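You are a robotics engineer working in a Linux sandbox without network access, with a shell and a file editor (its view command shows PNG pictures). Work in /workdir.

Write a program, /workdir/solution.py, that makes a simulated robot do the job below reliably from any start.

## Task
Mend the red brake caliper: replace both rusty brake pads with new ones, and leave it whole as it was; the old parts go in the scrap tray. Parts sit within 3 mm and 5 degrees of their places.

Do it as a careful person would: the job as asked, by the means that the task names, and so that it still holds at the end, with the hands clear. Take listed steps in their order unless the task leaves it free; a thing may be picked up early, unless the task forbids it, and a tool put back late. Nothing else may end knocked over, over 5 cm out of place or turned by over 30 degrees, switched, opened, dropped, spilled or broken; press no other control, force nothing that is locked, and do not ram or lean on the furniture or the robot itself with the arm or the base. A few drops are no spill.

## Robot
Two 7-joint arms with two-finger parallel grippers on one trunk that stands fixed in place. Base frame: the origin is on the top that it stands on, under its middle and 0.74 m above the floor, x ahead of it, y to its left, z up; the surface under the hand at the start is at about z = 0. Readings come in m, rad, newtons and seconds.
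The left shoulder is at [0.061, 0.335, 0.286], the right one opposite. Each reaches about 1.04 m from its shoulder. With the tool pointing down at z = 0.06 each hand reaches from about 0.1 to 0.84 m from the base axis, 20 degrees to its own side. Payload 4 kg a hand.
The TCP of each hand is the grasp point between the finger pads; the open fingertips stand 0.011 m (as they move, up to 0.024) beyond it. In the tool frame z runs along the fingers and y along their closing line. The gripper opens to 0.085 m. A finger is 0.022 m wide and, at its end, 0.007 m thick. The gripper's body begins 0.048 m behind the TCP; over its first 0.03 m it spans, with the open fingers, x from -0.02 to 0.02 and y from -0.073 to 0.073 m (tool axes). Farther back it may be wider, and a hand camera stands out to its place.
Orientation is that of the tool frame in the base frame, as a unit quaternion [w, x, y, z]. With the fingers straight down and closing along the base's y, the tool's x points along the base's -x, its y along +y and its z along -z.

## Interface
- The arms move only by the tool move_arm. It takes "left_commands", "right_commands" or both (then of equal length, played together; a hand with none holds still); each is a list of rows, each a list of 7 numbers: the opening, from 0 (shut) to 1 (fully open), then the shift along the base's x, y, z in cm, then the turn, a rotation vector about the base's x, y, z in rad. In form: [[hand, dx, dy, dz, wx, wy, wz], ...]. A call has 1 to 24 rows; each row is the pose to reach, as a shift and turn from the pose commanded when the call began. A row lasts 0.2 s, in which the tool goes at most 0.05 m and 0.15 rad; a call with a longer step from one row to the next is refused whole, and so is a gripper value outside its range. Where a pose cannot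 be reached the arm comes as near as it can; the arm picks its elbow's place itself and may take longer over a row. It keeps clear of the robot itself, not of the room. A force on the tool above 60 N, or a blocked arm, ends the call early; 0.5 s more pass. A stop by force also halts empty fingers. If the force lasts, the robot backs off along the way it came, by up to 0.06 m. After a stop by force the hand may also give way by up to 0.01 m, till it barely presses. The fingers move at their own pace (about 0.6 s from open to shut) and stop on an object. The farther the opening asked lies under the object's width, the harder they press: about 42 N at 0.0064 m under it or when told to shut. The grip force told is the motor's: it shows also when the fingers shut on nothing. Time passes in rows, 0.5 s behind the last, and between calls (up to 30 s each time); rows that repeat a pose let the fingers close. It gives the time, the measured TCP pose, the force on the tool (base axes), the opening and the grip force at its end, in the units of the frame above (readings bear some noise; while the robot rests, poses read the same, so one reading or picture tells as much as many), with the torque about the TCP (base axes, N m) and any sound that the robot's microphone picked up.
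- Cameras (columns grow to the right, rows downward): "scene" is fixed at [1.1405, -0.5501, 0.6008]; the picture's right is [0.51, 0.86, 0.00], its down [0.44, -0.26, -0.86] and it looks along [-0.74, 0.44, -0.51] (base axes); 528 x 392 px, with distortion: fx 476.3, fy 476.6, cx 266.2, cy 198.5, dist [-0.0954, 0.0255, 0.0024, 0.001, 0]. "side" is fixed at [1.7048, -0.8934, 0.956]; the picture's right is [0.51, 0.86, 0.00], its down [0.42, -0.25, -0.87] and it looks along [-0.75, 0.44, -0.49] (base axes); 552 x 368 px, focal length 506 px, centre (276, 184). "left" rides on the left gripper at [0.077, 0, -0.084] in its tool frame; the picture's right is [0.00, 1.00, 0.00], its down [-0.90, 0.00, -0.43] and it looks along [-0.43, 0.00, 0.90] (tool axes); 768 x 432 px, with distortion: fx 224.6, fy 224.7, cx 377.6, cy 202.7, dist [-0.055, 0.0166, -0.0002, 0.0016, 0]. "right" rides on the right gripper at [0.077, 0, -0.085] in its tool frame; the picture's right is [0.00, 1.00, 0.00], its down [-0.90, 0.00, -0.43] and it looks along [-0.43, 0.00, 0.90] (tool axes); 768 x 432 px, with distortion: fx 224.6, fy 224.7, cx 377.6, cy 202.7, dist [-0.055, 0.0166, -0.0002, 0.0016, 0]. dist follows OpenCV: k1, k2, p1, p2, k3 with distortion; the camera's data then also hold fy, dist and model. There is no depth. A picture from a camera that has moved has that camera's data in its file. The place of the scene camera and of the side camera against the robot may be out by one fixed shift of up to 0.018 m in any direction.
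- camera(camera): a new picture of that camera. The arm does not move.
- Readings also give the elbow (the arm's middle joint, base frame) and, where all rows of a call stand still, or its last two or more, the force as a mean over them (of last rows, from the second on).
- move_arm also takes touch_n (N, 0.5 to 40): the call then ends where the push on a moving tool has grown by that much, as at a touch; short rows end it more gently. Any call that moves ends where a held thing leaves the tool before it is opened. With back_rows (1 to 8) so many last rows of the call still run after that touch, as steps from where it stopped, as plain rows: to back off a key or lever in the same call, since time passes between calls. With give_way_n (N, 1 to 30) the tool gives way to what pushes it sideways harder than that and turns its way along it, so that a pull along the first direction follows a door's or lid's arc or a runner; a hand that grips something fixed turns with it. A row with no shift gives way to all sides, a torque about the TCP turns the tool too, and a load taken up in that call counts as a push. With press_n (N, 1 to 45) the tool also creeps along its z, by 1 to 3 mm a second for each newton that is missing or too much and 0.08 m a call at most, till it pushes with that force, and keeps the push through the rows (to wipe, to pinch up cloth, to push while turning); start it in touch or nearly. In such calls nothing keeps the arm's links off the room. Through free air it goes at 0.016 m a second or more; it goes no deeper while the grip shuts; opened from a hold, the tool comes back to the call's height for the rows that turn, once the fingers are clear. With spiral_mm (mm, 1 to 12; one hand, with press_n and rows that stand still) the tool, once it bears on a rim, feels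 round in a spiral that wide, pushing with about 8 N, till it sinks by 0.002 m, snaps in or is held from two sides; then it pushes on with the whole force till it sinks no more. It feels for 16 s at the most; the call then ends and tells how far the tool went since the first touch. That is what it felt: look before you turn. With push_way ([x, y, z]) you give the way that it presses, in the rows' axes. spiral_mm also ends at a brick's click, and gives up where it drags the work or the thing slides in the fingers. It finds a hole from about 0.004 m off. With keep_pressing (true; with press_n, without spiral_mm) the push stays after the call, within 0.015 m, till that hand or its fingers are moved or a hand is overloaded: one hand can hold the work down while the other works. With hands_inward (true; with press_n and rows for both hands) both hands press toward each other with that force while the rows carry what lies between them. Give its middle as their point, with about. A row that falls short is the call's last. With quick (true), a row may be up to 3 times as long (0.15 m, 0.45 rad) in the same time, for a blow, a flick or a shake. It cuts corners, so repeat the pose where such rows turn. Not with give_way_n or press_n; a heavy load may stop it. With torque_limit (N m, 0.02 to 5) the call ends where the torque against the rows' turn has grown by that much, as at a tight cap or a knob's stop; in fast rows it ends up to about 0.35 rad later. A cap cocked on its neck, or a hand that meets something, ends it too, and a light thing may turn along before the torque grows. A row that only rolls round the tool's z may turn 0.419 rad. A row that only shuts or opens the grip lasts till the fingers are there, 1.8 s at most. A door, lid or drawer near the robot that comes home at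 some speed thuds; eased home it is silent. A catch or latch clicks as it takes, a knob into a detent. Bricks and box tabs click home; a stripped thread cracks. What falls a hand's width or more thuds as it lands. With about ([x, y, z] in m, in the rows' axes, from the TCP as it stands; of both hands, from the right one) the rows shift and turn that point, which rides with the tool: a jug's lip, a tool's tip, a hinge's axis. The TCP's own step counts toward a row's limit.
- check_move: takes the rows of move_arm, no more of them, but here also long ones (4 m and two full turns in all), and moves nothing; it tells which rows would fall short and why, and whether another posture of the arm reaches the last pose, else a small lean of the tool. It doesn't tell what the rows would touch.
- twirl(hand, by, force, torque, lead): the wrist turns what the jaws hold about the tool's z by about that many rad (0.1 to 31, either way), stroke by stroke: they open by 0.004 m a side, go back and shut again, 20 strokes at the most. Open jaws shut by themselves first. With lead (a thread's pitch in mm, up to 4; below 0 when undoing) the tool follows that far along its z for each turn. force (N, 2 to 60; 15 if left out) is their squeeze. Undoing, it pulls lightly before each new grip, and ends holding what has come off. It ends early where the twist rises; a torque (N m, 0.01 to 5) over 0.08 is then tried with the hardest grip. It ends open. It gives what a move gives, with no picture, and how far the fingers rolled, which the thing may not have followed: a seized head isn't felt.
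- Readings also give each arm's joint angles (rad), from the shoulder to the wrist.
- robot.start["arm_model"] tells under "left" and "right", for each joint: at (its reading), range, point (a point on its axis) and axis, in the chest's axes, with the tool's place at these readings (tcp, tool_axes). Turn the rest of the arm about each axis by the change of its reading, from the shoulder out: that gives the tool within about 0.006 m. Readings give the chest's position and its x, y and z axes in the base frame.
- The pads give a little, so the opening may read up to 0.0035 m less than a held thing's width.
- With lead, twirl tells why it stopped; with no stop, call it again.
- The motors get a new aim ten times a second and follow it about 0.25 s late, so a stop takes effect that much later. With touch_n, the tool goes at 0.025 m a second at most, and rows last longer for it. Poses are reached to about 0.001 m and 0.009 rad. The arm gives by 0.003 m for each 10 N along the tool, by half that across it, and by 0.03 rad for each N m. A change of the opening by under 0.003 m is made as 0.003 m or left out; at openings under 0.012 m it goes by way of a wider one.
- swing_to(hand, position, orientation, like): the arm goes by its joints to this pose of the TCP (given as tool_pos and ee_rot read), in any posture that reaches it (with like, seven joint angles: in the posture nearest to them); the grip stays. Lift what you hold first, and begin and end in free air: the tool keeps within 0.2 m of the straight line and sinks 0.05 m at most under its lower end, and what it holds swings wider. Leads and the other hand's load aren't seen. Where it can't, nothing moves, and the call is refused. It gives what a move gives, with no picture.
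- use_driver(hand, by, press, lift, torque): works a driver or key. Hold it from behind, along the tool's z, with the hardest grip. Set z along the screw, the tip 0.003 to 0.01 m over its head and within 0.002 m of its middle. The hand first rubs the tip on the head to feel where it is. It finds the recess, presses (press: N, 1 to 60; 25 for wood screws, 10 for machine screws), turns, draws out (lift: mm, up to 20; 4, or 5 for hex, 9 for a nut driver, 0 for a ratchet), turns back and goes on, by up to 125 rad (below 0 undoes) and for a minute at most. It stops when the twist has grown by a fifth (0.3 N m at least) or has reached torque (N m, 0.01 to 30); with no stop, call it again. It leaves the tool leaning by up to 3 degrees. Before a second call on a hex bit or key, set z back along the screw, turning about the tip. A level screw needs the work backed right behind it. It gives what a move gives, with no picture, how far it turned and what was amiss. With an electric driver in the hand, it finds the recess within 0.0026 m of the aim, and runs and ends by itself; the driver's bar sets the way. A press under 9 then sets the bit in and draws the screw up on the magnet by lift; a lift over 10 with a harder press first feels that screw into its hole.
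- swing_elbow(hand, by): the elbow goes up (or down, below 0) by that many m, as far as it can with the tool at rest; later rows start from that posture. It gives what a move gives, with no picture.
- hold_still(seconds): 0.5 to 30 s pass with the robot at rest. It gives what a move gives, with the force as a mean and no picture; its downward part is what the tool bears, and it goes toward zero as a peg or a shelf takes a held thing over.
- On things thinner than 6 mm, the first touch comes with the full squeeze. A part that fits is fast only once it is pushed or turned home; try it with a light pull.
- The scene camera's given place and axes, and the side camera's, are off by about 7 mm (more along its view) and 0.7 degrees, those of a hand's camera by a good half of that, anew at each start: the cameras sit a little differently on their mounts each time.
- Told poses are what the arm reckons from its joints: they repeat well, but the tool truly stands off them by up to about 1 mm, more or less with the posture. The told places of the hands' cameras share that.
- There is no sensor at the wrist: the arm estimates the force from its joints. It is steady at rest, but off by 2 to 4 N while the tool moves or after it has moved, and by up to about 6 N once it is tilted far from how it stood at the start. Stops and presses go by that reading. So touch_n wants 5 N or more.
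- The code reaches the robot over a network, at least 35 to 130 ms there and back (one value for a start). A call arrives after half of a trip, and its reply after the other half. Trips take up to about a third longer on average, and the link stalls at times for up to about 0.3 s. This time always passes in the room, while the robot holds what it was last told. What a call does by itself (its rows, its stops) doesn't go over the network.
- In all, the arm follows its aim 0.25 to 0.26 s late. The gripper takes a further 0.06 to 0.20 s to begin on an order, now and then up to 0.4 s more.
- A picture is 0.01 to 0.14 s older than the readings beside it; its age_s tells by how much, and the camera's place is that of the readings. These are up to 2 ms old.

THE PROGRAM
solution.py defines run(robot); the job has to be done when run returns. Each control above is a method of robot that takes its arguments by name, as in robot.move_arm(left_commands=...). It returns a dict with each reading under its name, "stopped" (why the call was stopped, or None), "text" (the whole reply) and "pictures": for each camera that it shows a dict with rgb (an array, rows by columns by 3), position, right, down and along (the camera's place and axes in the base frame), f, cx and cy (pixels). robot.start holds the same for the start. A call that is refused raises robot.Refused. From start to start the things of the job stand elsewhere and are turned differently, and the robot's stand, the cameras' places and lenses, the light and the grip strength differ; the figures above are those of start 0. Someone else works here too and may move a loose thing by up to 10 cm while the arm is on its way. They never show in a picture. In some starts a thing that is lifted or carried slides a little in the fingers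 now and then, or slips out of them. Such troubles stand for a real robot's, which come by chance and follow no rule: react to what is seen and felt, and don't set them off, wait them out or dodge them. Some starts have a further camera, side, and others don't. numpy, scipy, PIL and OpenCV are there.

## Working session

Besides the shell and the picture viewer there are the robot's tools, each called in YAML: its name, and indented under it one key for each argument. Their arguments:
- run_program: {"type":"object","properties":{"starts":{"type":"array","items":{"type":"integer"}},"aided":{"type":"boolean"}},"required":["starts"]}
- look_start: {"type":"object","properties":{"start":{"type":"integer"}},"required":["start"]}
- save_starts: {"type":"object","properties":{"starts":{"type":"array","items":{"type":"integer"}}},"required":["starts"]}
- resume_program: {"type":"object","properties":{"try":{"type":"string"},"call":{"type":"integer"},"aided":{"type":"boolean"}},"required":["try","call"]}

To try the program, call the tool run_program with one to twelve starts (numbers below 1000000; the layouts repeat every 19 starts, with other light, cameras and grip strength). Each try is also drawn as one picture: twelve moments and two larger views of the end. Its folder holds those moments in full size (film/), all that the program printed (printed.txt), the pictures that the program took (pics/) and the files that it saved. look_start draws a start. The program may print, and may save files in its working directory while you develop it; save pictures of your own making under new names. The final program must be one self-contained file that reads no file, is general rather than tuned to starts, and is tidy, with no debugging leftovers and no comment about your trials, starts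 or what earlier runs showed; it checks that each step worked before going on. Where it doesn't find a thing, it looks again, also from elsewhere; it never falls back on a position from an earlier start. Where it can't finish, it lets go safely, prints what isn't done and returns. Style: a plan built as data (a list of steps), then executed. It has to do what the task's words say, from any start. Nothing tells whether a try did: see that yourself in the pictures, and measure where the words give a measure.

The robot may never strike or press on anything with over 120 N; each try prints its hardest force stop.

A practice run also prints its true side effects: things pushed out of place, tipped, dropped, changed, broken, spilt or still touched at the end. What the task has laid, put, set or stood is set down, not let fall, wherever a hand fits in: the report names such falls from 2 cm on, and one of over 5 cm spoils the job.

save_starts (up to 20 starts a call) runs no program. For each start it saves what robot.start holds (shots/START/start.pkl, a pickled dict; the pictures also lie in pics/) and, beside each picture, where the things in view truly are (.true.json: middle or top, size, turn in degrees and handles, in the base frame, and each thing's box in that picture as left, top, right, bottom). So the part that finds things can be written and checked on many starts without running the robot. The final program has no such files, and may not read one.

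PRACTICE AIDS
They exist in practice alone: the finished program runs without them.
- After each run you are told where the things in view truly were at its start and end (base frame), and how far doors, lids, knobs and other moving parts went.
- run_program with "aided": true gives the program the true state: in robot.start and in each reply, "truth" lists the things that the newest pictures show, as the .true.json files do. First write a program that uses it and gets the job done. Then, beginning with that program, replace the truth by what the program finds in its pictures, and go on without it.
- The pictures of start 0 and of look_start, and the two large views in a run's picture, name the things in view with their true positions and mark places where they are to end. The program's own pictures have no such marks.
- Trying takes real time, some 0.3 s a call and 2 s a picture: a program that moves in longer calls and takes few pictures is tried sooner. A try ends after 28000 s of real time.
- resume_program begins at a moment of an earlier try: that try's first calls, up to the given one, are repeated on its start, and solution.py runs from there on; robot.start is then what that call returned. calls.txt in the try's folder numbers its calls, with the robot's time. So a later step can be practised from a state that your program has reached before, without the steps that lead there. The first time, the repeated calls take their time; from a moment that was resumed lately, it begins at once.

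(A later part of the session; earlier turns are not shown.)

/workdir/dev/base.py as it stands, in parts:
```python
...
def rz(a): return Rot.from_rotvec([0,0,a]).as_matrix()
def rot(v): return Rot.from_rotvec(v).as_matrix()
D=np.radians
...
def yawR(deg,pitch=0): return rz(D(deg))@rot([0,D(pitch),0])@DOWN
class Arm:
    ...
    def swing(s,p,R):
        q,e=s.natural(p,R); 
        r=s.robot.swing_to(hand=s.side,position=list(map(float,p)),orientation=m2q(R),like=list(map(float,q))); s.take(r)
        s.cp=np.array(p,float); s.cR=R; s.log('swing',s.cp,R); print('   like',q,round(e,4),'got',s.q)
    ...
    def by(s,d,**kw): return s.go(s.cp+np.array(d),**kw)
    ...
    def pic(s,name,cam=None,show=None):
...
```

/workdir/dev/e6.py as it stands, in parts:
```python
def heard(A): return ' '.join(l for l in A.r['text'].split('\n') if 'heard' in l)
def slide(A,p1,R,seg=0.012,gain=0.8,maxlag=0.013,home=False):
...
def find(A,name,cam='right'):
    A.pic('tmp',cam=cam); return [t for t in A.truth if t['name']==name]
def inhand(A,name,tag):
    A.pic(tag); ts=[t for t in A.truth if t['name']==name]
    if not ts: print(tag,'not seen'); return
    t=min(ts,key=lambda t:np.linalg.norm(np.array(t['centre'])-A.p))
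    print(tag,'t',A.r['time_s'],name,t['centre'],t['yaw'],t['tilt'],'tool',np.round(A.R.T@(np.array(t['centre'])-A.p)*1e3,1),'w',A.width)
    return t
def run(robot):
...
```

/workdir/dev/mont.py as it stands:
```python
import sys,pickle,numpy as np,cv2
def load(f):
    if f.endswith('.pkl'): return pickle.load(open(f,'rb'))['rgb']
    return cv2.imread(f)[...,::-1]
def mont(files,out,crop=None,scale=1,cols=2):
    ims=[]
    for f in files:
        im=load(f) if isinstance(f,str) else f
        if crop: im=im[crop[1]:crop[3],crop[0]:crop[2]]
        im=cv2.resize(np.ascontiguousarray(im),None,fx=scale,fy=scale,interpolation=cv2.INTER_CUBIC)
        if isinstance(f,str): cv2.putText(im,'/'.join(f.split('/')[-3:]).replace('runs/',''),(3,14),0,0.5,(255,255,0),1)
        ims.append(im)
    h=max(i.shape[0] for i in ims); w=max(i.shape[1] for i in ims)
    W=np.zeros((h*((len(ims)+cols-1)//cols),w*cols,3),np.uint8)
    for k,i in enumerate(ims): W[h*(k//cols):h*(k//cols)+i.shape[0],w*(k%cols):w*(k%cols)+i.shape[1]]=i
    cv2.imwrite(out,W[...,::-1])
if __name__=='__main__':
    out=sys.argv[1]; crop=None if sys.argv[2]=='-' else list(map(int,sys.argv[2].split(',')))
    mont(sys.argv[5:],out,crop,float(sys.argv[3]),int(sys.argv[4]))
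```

View /tmp/a.png

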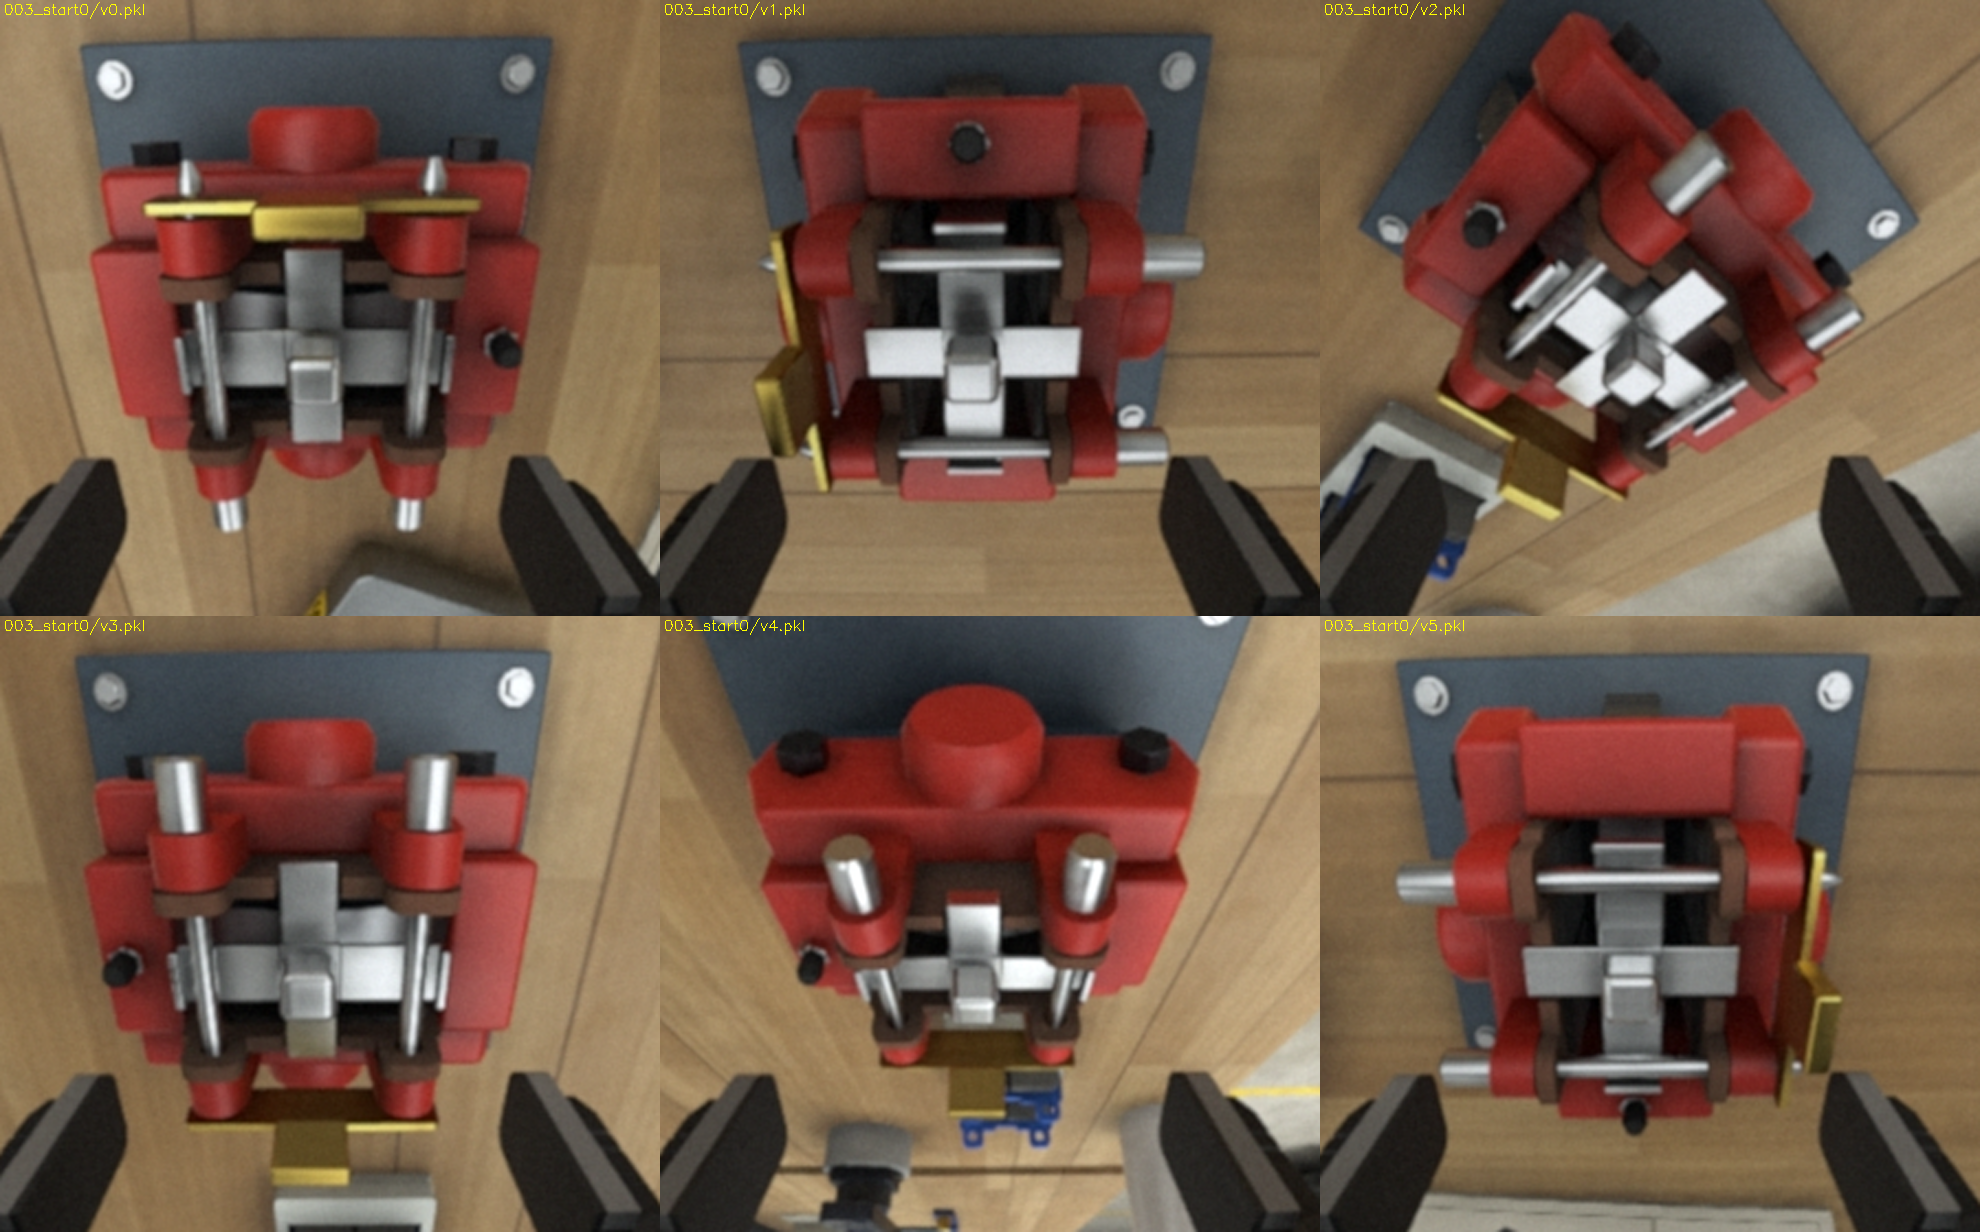

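View /tmp/b.png

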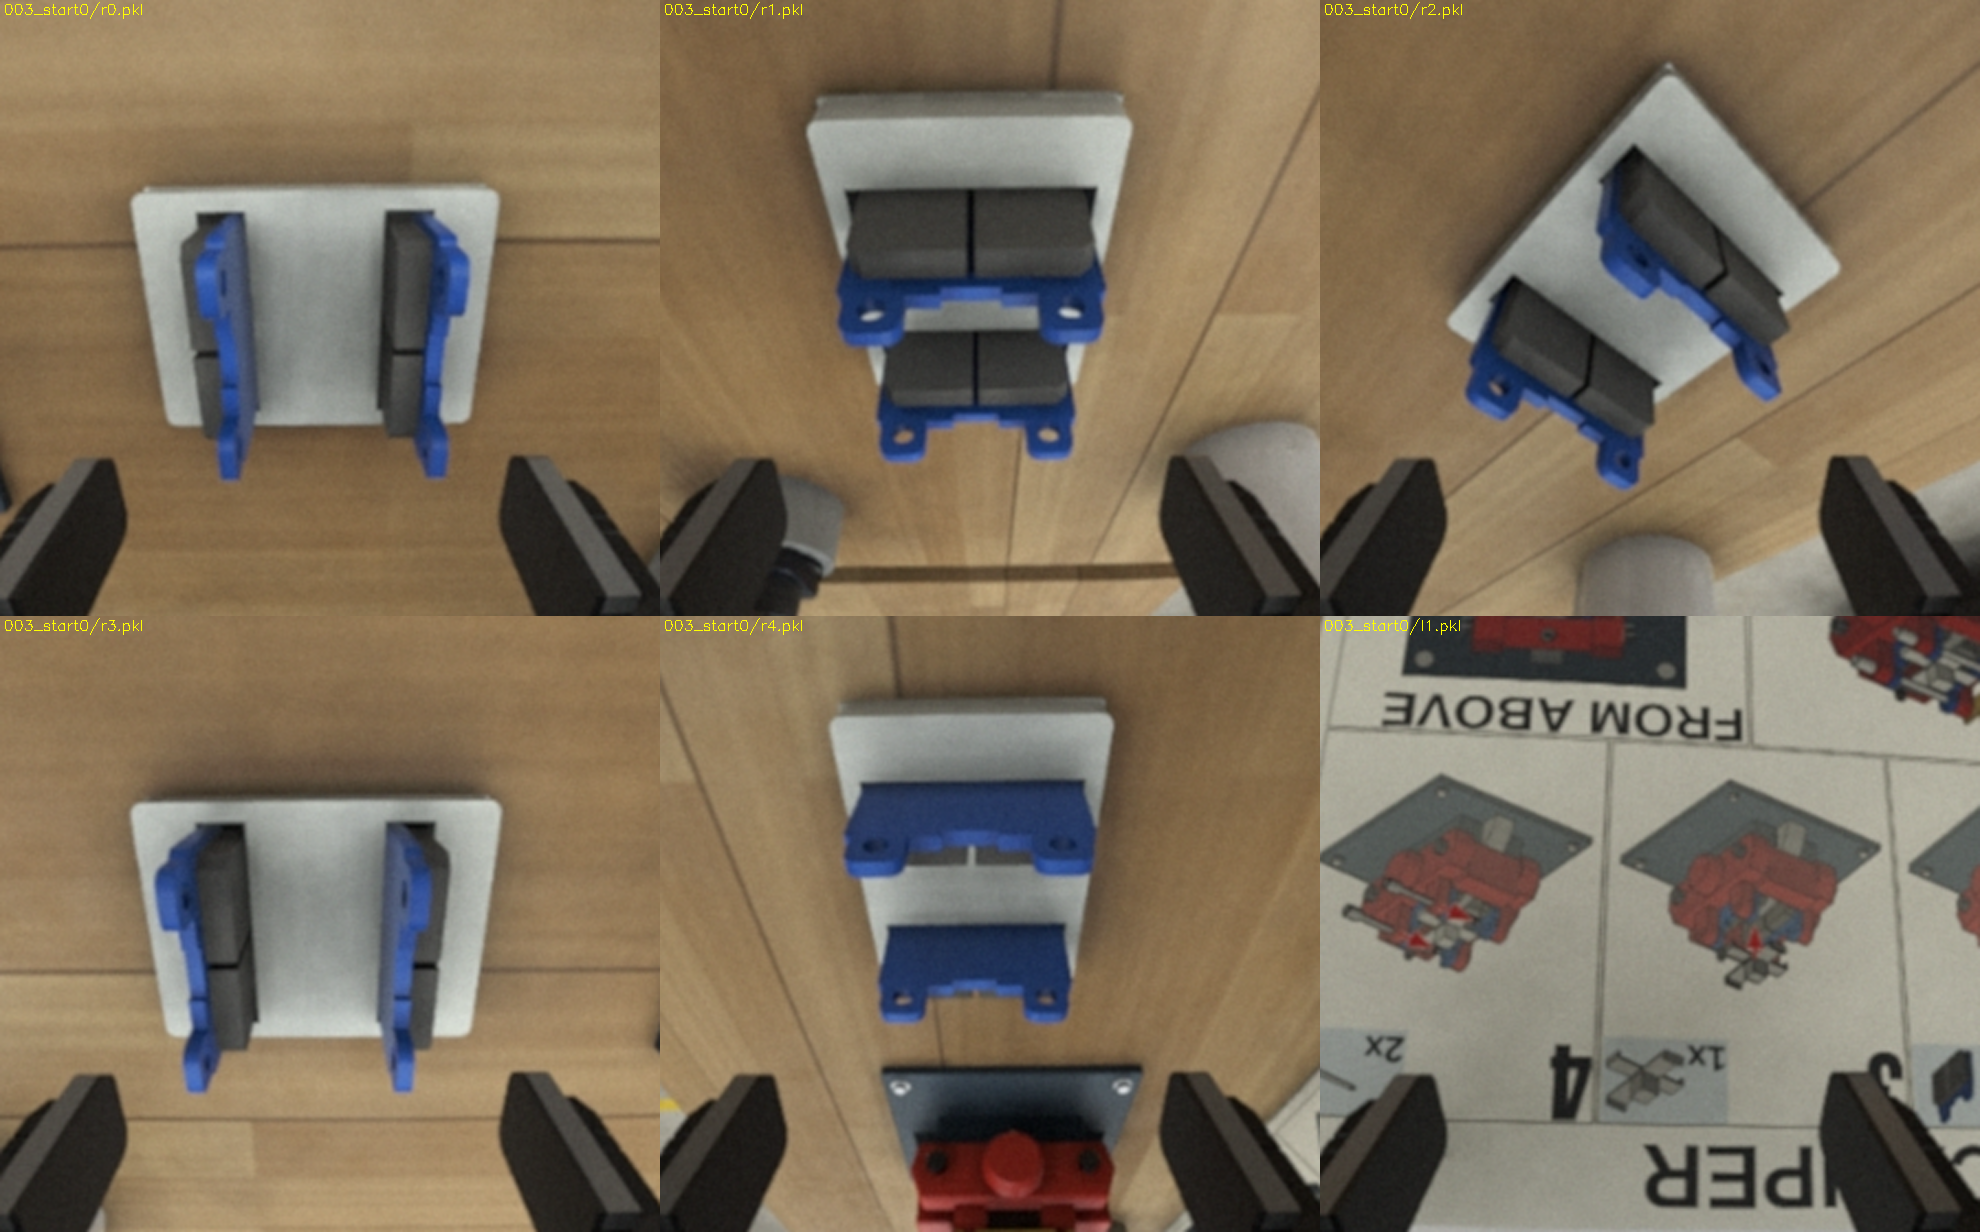

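```bash
cd /workdir; python3 - <<'E'
s=open('dev/e6.py').read()
head=s.split('def run(robot):')[0]
body='''def run(robot):
    A=Arm(robot,'right'); L=Arm(robot,'left'); Q=dict(quiet=True)
    _go=A.go
    def go(*a,**k):
        r=_go(*a,**k)
        if r['stopped'] and 'asked' not in r['stopped']: print('!!',r['time_s'],A.p,r['stopped'][:70],heard(A))
        elif heard(A): print('  ',r['time_s'],heard(A))
        return r
    A.go=go
    L.go([0.35,0.2,0.42],**Q)
    A.go([0.4,-0.3,0.36],**Q); A.swing([0.40,-0.28,0.34],yawR(-90))
    # clip by its edges
    R1=yawR(0,-30); tab=np.array([0.4285,-0.135,0.114]); g1=tab-R1[:,2]*0.019
    A.go(g1+[0,0,0.06],R1,grip=0.4,**Q); A.go(g1,**Q); A.go(grip=0,**Q); inhand(A,'pin clip','c0')
    A.by([0,0,0.03],step=0.004,touch_n=30); A.go([0.40,-0.28,0.18],yawR(-90,-30),**Q)
    R2=yawR(-110,60); A.go([0.42,-0.31,0.1],R2,**Q); A.go([0.42,-0.31,0.04],**Q); inhand(A,'pin clip','c1')
    A.by([0,0,-0.03],step=0.002,touch_n=5); A.go(grip=0.4,**Q); A.by([0,0,0.06],**Q); inhand(A,'pin clip','c2'); A.by([0,0,0.1],**Q); A.go([0.5,-0.2,0.2],yawR(-30),**Q)
    for y in (-0.1625,-0.1075):
        A.go([0.523,y,0.16],yawR(0),grip=0.026/0.085,**Q); A.go([0.523,y,0.113],**Q); A.go(grip=0,**Q)
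        slide(A,[0.523+0.081,y,0.113],yawR(0)); inhand(A,'pad pin','q0'); A.go(grip=0.3,**Q); A.by([0,0,0.05],**Q); t=inhand(A,'pad pin','q1')
        if t['centre'][0]<0.548 or t['centre'][2]<0.07: return
    A.go([0.47,-0.135,0.17],**Q); A.go([0.47,-0.135,0.118],**Q); A.go(grip=0,**Q); inhand(A,'cross spring','s0')
    A.by([0,0,0.04],touch_n=10,**Q); A.go([0.29,-0.29,0.16],yawR(-30),**Q); A.go([0.29,-0.29,0.045],**Q); inhand(A,'cross spring','s1'); A.by([0,0,-0.03],step=0.002,touch_n=5,**Q); A.go(grip=0.3,**Q); A.by([0,0,0.13],**Q)
    for k,x in enumerate((0.4925,0.4475)):
        A.go([x,-0.135,0.18],yawR(-90),grip=0.24,**Q); A.go([x,-0.135,0.101],**Q); A.go(grip=0,**Q); inhand(A,'rusty brake pad',f'd{k}0')
        A.by([0,0,0.075],step=0.01,touch_n=15,**Q)
        if A.r['stopped']: return
        t=find(A,'scrap','scene')[0]; ty=t['yaw']; u=rz(D(ty))[:,0]; c=np.array(t['top']); print('  tray',c,ty)
        R=rz(D(ty))@rot([0,-D(45),0])@yawR(-90); b=c+u*(0.0 if k else 0.066); g=b-R[:,2]*0.064
        A.go([0.6,-0.16,0.18],**Q); A.go(g+[0,0,0.06],R,**Q); A.go(g+[0,0,0.012],**Q); inhand(A,'rusty brake pad',f'd{k}1'); A.by([0,0,-0.03],step=0.002,touch_n=5,**Q)
        A.go(grip=0.22,**Q); A.go(A.cp-R[:,2]*0.04,step=0.01,**Q); A.by([0,0,0.08],**Q); inhand(A,'rusty brake pad',f'd{k}2'); A.go([0.58,-0.16,0.2],yawR(-90),**Q)
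    A.go([0.47,-0.135,0.14],grip=1,**Q); A.pic('e0'); A.go([0.47,-0.135,0.14],yawR(0),**Q); A.pic('e1'); A.go([0.47,-0.135,0.2],yawR(-90),**Q)
    for k,(sg,yaw) in enumerate(((-1,-90),(1,-270))):
        A.go([0.3,-0.16,0.2],yawR(-90),grip=0.35,**Q)
        t=max([t for t in find(A,'new brake pad') if t['centre'][2]<0.05],key=lambda t:t['centre'][0]); c=np.array(t['centre']); print('  rack',t['centre'],t['yaw'],t['tilt'])
        A.go(c+[0,0,0.1],**Q); A.go([c[0],c[1],0.064],**Q); A.go(grip=0,**Q); inhand(A,'new brake pad',f'n{k}0'); A.by([0,0,0.04],step=0.01,touch_n=15,**Q); A.by([0.03,0,0.08],**Q)
        if k: A.go([0.4,-0.135,0.185],yawR(-180),**Q)
        x=0.47+sg*0.0185
        A.go([x-sg*0.004,-0.135,0.185],yawR(yaw),**Q); A.go([x-sg*0.004,-0.135,0.172],**Q); t=inhand(A,'new brake pad',f'n{k}1')
        if not t or A.width<0.01: return
        off=np.array(t['centre'])-A.p; x-=off[0]; y=-0.135-off[1]
        A.go([x-sg*0.004,y,0.150],step=0.005,touch_n=8); A.go([x,y,0.145],step=0.003,touch_n=8)
        A.go([x,y,0.094],step=0.004,touch_n=8); inhand(A,'new brake pad',f'n{k}2')
        if A.p[2]>0.108: return
        A.go([x,y,0.094],step=0.001,touch_n=15); A.go(grip=0.3,**Q); A.by([0,0,0.08],**Q); inhand(A,'new brake pad',f'n{k}3')
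        if k: A.go([0.4,-0.2,0.185],yawR(-180),**Q); A.go([0.35,-0.25,0.185],yawR(-90),**Q)
    t=find(A,'cross spring')[0]; c=np.array(t['centre']); print('  spring',c,t['yaw'],t['tilt'])
    A.go([c[0],c[1],0.17],yawR(t['yaw']),grip=0.3,**Q); A.go([c[0],c[1],0.0345],**Q); A.go(grip=0,**Q); inhand(A,'cross spring','s3'); A.by([0,0,0.12],**Q); A.go([0.47,-0.135,0.15],yawR(0),**Q); inhand(A,'cross spring','s4'); A.go([0.47,-0.135,0.112],step=0.004,touch_n=8); A.go(grip=0.3,**Q); A.by([0,0,0.05],**Q); inhand(A,'cross spring','s5')
    for k,y in enumerate((-0.1625,-0.1075)):
        A.go([0.6,y,0.17],**Q)
        t=min(find(A,'pad pin'),key=lambda t:abs(t['centre'][1]-y)); a=D(abs(t['tilt']-90)); c=np.array(t['centre'])
        R=yawR(0,np.degrees(a)); u=-R[:,0]; tip=c-u*0.052; piv=tip+u*0.008
        g=tip+u*0.103-R[:,2]*0.017
        A.go(g+[0,0,0.04],R,grip=0.3,**Q); A.go(g,R,**Q); A.go(grip=0,**Q); A.go([piv[0]+0.095,y,0.113],yawR(0),step=0.004,**Q); inhand(A,'pad pin',f'q2{k}')
        slide(A,[0.520,y,0.113],yawR(0),home=True); A.go(grip=0.3,**Q); A.by([0,0,0.06],**Q); inhand(A,'pad pin',f'q3{k}')
    A.go([0.42,-0.25,0.18],yawR(-90),**Q)
    t=find(A,'pin clip')[0]; c=np.array(t['centre']); print('  clip',t['centre'],t['yaw'],t['tilt'])
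    R2=yawR(-110,60); u=rz(D(-110))[:,0]; tb=c+u*0.008; g=tb-R2[:,2]*0.019; g[2]=0.0235
    A.go(g+[0,0,0.08],R2,grip=0.4,**Q); A.go(g+[0,0,0.006],**Q); A.by([0,0,-0.015],step=0.002,touch_n=5); A.by([0,0,0.001],**Q); A.go(grip=0,**Q); inhand(A,'pin clip','c3'); A.by([0,0,0.14],**Q)
    A.go([0.40,-0.25,0.18],yawR(-90,-30),**Q); A.go(g1+[0,0,0.03],R1,**Q); t=inhand(A,'pin clip','c4'); off=np.array(t['centre'])-A.p; g=np.array([0.4285,-0.135,0.106])-off
    A.go(g+[0,0,0.02],**Q); A.go(g+[0,0,-0.008],step=0.002,touch_n=25); inhand(A,'pin clip','c5'); A.go(grip=0.4,**Q); A.by([0,0,0.1],**Q); inhand(A,'pin clip','c6')
'''
open('dev/e7.py','w').write(head+body)
E
cat dev/base.py dev/kin.py dev/e7.py > solution.py
```

```text
(no output)
```

run_program:
  starts: [0]
  aided: true

```text
start 0: the program ran to its end; ended at 154 s after 107 calls; force stops 0; side effects: bc pad right is still touched; picture: runs/008_start0/film.png
truly, at the start (base frame, m): new brake pad middle [0.198, -0.155, 0.036], turned 0.0 degrees; new brake pad middle [0.262, -0.155, 0.036], turned 0.0 degrees; cross spring middle [0.47, -0.135, 0.095], turned 0.0 degrees; pad pin middle [0.472, -0.162, 0.096], turned -92.0 degrees; pad pin middle [0.472, -0.108, 0.096], turned -92.0 degrees; pin clip middle [0.429, -0.135, 0.106], turned 0.0 degrees; rusty brake pad middle [0.448, -0.135, 0.072], turned 0.0 degrees; rusty brake pad middle [0.492, -0.135, 0.072], turned 180.0 degrees; scrap top [0.729, -0.093, 0.004], turned -26.0 degrees; leaflet middle [0.569, 0.152, 0.133], turned -4.0 degrees; scrap tray middle [0.729, -0.093, 0.015], turned -26.0 degrees
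truly, at the end (base frame, m): new brake pad middle [0.198, -0.155, 0.036], turned 0.0 degrees; new brake pad middle [0.456, -0.135, 0.14], turned 0.0 degrees; cross spring middle [0.458, -0.135, 0.096], turned 1.0 degrees; pad pin middle [0.551, -0.162, 0.082], turned 178.0 degrees; pad pin middle [0.477, -0.108, 0.096], turned 160.0 degrees; pin clip middle [0.428, -0.287, 0.003], turned -111.0 degrees; rusty brake pad middle [0.448, -0.136, 0.072], turned 0.0 degrees; rusty brake pad middle [0.483, -0.135, 0.073], turned -178.0 degrees; scrap top [0.729, -0.093, 0.004], turned -26.0 degrees; leaflet middle [0.569, 0.152, 0.133], turned -4.0 degrees; scrap tray middle [0.729, -0.093, 0.015], turned -26.0 degrees
[-55.7   0.1  60.5] w 0.0336
  slide 9/7/-15N 21/7/-14N 33/7/-16N 45/7/-16N 58/6/-14N 69/7/-16N 81/7/-14N
q0 t 48.5 pad pin [0.553, -0.162, 0.096] 95.0 90 tool [51.4  0.3 17.2] w 0.0109
q1 t 50.6 pad pin [0.551, -0.162, 0.082] 178.0 107 tool [53.3  0.2 81.3] w 0.0253
!! 57.4 [ 0.5617 -0.1067  0.1154] stopped in row 2 (right hand): the held thing left the tool; the comma 
  slide 5/11/-22N 14/14/-26N 39/0/-0NSTOP
q0 t 58.2 pad pin [0.551, -0.162, 0.082] 178.0 107 tool [ 10.4 -54.7  30.8] w 0.0
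q1 t 60.5 pad pin [0.551, -0.162, 0.082] 178.0 107 tool [ 10.4 -55.   80.8] w 0.0259
s0 t 64.1 cross spring [0.47, -0.135, 0.095] 0.0 0 tool [-0.3 -0.  22.7] w 0.0141
!! 67.1 [ 0.3806 -0.2123  0.1393] stopped in row 5 (right hand): the held thing left the tool; the comma 
s1 t 68.8 cross spring [0.46, -0.136, 0.096] 0.0 1 tool [-124.9  192.5  -51.1] w 0.0
d00 t 80.2 rusty brake pad [0.49, -0.134, 0.072] -178.0 0 tool [ 0.1 -8.7 42.4] w 0.0
  tray [ 0.729 -0.093  0.004] -26.0
d01 t 88.5 rusty brake pad [0.491, -0.134, 0.072] -178.0 0 tool [-141.4 -146.4 -159.9] w 0.0
d02 t 96.0 rusty brake pad [0.491, -0.134, 0.072] -178.0 0 tool [-140.3 -180.6  -83.9] w 0.0189
d10 t 107.2 rusty brake pad [0.448, -0.136, 0.072] 0.0 0 tool [-2.9 -8.9 43.1] w 0.0269
  tray [ 0.729 -0.093  0.004] -26.0
d11 t 116.1 rusty brake pad [0.483, -0.135, 0.073] -179.0 15 tool [-146.  -103.9 -119.4] w 0.0269
d12 t 127.7 rusty brake pad [0.483, -0.135, 0.073] -179.0 15 tool [-145.5 -147.1  -37.8] w 0.0269
  rack [0.262, -0.155, 0.036] 0.0 0
n00 t 143.8 new brake pad [0.262, -0.155, 0.036] 0.0 0 tool [ 0.4  0.2 27.6] w 0.0147
n01 t 150.1 new brake pad [0.455, -0.135, 0.145] 0.0 0 tool [ 0.6 -0.7 27.8] w 0.0147
go [ 0.4561 -0.1356  0.15  ] err [ 0.1  0.4 16.6] rot [-0.  0. -1.] f [-2.6  1.1  2.4] m [-0.2  -0.42 -0.05] w 0.0147 42.0 stopped in row 4 (right hand): the force on the tool changed by as much as was asked; the commanded pose now l 151.5 
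go [ 0.4521 -0.1356  0.145 ] err [ 3.8  0.2 21.7] rot [ 1. -4. -1.] f [-1.8  1.1  0.5] m [-0.17 -0.33 -0.1 ] w 0.0147 42.3 stopped in row 3 (right hand): the force on the tool changed by as much as was asked; the commanded pose now l 152.8 
go [ 0.4521 -0.1356  0.094 ] err [ 4.   0.4 72.5] rot [0. 0. 0.] f [-2.7  0.6  0.4] m [-0.08 -0.46 -0.07] w 0.0147 41.6 stopped in row 3 (right hand): the force on the tool changed by as much as was asked; the commanded pose now l 153.9 
n02 t 153.9 new brake pad [0.456, -0.135, 0.14] 0.0 0 tool [ 0.2 -0.2 26.5] w 0.0147
```

```bash
cd /workdir; cut -c1-250 runs/008_start0/printed.txt | head -20; R=runs/008_start0; python3 dev/mont.py /tmp/a.png 230,100,530,380 2 3 $R/c0.pkl $R/c1.pkl $R/c2.pkl $R/q0.pkl $R/q1.pkl $R/s0.pkl
```

```text
swing [ 0.4  -0.28  0.34] err [ 0.1 -0.3  0.1] rot [ 0. -3. -0.] f [-2.  -0.9  4.3] m [ 0.05 -0.42 -0.01] w 0.0851 0.1  9.2 
   like [ 0.1341  0.0815 -0.0089  1.667   0.0007  1.393   1.4278] 0.0 got [0.178, 0.079, 0.04, 1.67, -0.003, 1.389, 1.435]
c0 t 15.0 pin clip [0.429, -0.135, 0.106] 0.0 0 tool [ 3.7 -0.3 26.1] w 0.02
go [ 0.419  -0.135   0.1605] err [-0.2  0.3  0.3] rot [-1. -2.  4.] f [ 0.1 -1.1  0.2] m [ 0.16 -0.04 -0.12] w 0.02 41.4  17.3 ['heard: pop']
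   17.3 heard: pop
c1 t 25.2 pin clip [0.428, -0.286, 0.03] 54.0 90 tool [ 3.8  0.1 26.3] w 0.02
go [ 0.42 -0.31  0.01] err [-0.1 -0.3 11.7] rot [-1. -3.  2.] f [-1.8  0.5  3.5] m [-0.55 -0.02 -0.29] w 0.02 42.0 stopped in row 12 (right hand): the force on the tool changed by as much as was asked; the commanded pose now  28.3 
c2 t 30.5 pin clip [0.428, -0.287, 0.003] -111.0 90 tool [-55.7   0.1  60.5] w 0.0336
  slide 9/7/-15N 21/7/-14N 33/7/-16N 45/7/-16N 58/6/-14N 69/7/-16N 81/7/-14N
q0 t 48.5 pad pin [0.553, -0.162, 0.096] 95.0 90 tool [51.4  0.3 17.2] w 0.0109
q1 t 50.6 pad pin [0.551, -0.162, 0.082] 178.0 107 tool [53.3  0.2 81.3] w 0.0253
!! 57.4 [ 0.5617 -0.1067  0.1154] stopped in row 2 (right hand): the held thing left the tool; the comma 
  slide 5/11/-22N 14/14/-26N 39/0/-0NSTOP
q0 t 58.2 pad pin [0.551, -0.162, 0.082] 178.0 107 tool [ 10.4 -54.7  30.8] w 0.0
q1 t 60.5 pad pin [0.551, -0.162, 0.082] 178.0 107 tool [ 10.4 -55.   80.8] w 0.0259
s0 t 64.1 cross spring [0.47, -0.135, 0.095] 0.0 0 tool [-0.3 -0.  22.7] w 0.0141
!! 67.1 [ 0.3806 -0.2123  0.1393] stopped in row 5 (right hand): the held thing left the tool; the comma 
s1 t 68.8 cross spring [0.46, -0.136, 0.096] 0.0 1 tool [-124.9  192.5  -51.1] w 0.0
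d00 t 80.2 rusty brake pad [0.49, -0.134, 0.072] -178.0 0 tool [ 0.1 -8.7 42.4] w 0.0
  tray [ 0.729 -0.093  0.004] -26.0
```

View /tmp/a.png

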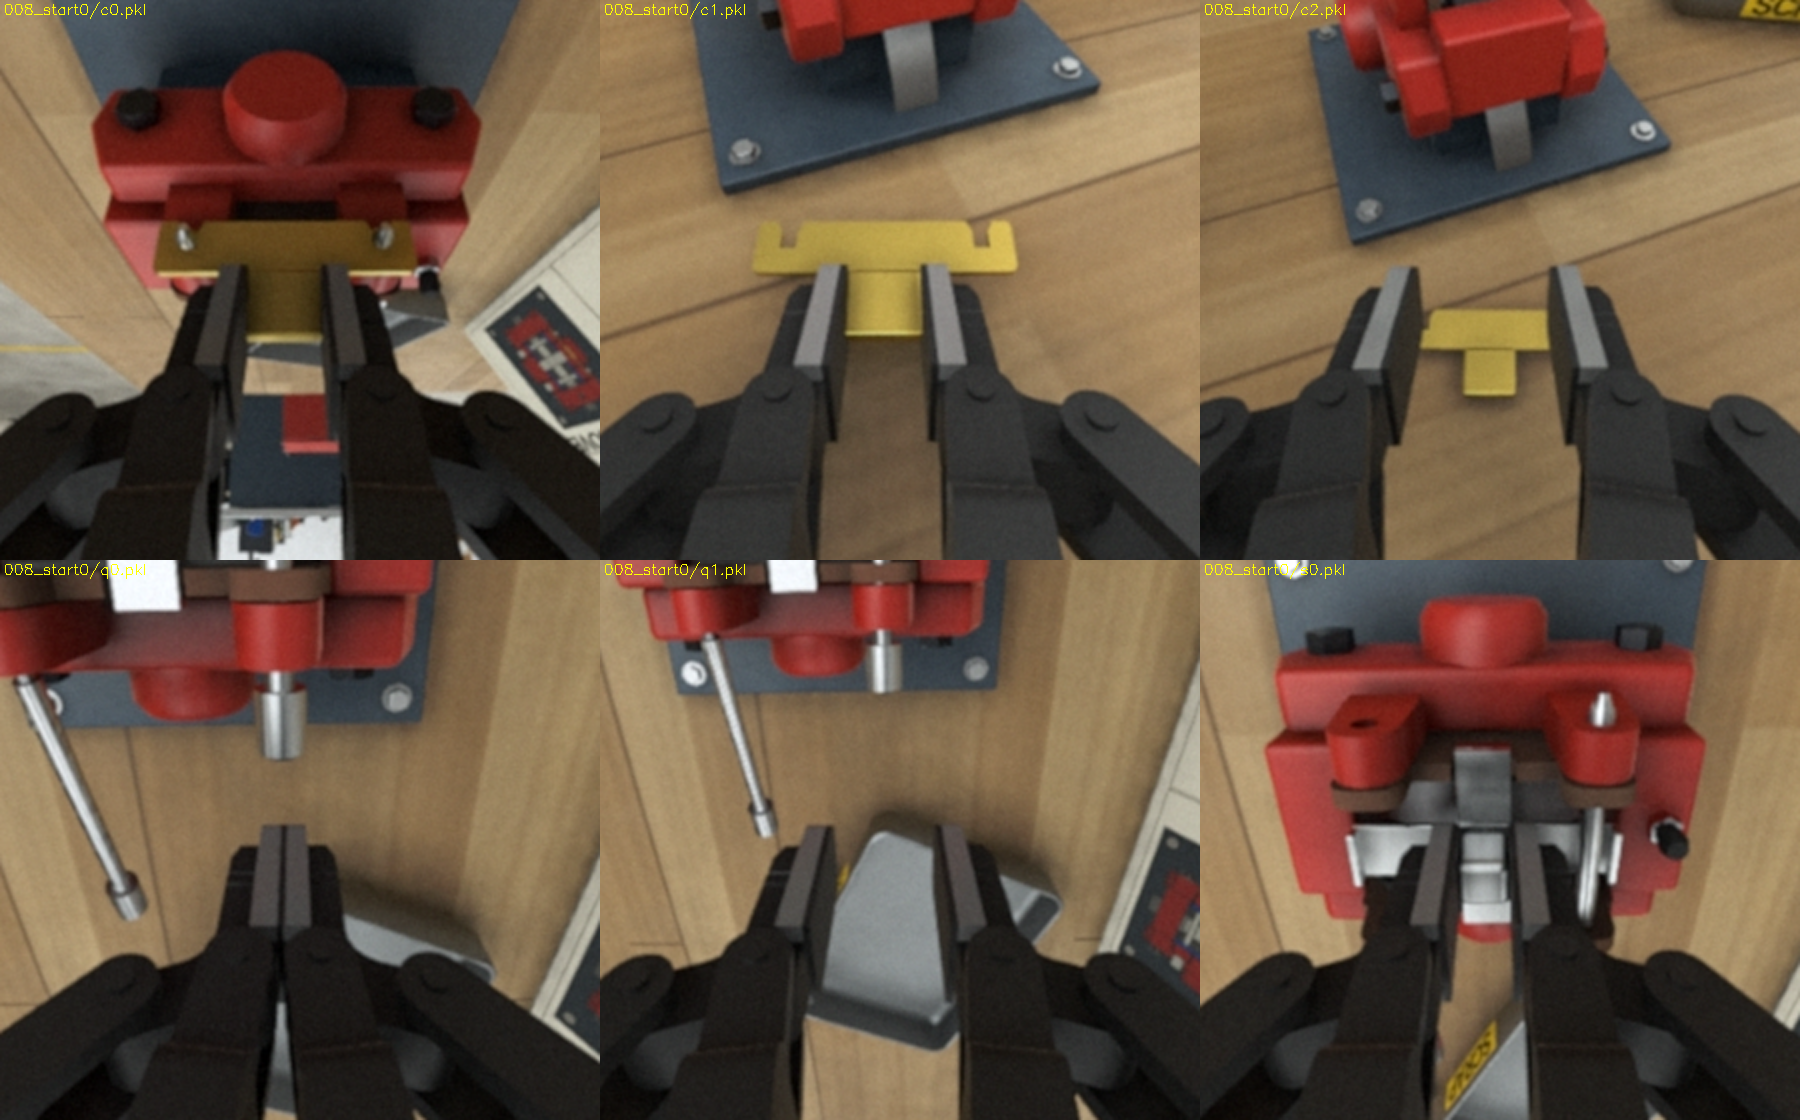

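```bash
cd /workdir; python3 - <<'E'
s=open('dev/e6.py').read()
head=s.split('def run(robot):')[0]
body='''def pull(A,dist,R,seg=0.004):
    p0=A.p.copy(); c0=A.cp.copy(); R0=A.R.copy(); u=np.array([np.sign(dist),0,0.]); f0=A.f.copy(); m0=A.m.copy(); c=np.zeros(3); w=np.zeros(3); ahead=0; s=0
    for it in range(60):
        lag=ahead-s
        if lag>0.0115 or s>abs(dist): break
        ahead+=seg if it else 0.005
        A.go(c0+u*ahead+c,rot(w)@R,step=0.004,quiet=True,touch_n=30)
        e=A.p-p0; s=e@u; e-=u*s; er=Rot.from_matrix(A.R@R0.T).as_rotvec()
        print('    s %5.1f lag %4.1f e %s rot %s c %s w %s f %s m %s %s %s'%(s*1e3,(ahead-s)*1e3,np.round(e[1:]*1e3,1),np.round(er*1e3),np.round(c[1:]*1e3,1),np.round(w*1e3),np.round(A.f-f0,1),np.round(A.m-m0,2),A.width,heard(A)))
        if A.r['stopped']: break
        c-=0.7*e; w-=0.7*er
    A.go(c0+u*s,R,quiet=True)
def run(robot):
    A=Arm(robot,'right'); L=Arm(robot,'left'); Q=dict(quiet=True)
    _go=A.go
    def go(*a,**k):
        r=_go(*a,**k)
        if r['stopped'] and 'asked' not in r['stopped']: print('!!',r['time_s'],A.p,r['stopped'][:70],heard(A))
        return r
    A.go=go
    L.go([0.35,0.2,0.42],**Q)
    A.go([0.4,-0.3,0.36],**Q); A.swing([0.40,-0.28,0.34],yawR(-90))
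    R1=yawR(0,-30); tab=np.array([0.4285,-0.135,0.114]); g1=tab-R1[:,2]*0.019
    A.go(g1+[0,0,0.06],R1,grip=0.4,**Q); A.go(g1,**Q); A.go(grip=0,**Q); print('grip',A.ff)
    A.by([0,0,0.03],step=0.004,touch_n=30,**Q); A.go([0.40,-0.28,0.18],yawR(-90,-30),**Q)
    R2=yawR(-110,60); A.go([0.42,-0.31,0.1],R2,**Q); A.go([0.42,-0.31,0.04],**Q); inhand(A,'pin clip','c1')
    A.by([0,0,-0.03],step=0.002,touch_n=5,**Q); A.go(grip=0.4,**Q); A.by([0,0,0.16],**Q); A.go([0.5,-0.2,0.2],yawR(-30),**Q)
    for k,y in enumerate((-0.1625,-0.1075)):
        A.go([0.523,y,0.16],yawR(0),grip=0.026/0.085,**Q); A.go([0.523,y,0.113],**Q); A.go(grip=0,**Q)
        pull(A,0.0775,yawR(0)); inhand(A,'pad pin',f'q0{k}'); A.go(grip=0.3,**Q); A.by([0,0,0.05],**Q); A.pic(f'q1{k}',show='pad pin')
'''
open('dev/e8.py','w').write(head+body)
E
cat dev/base.py dev/kin.py dev/e8.py > solution.py
```

```text
(no output)
```

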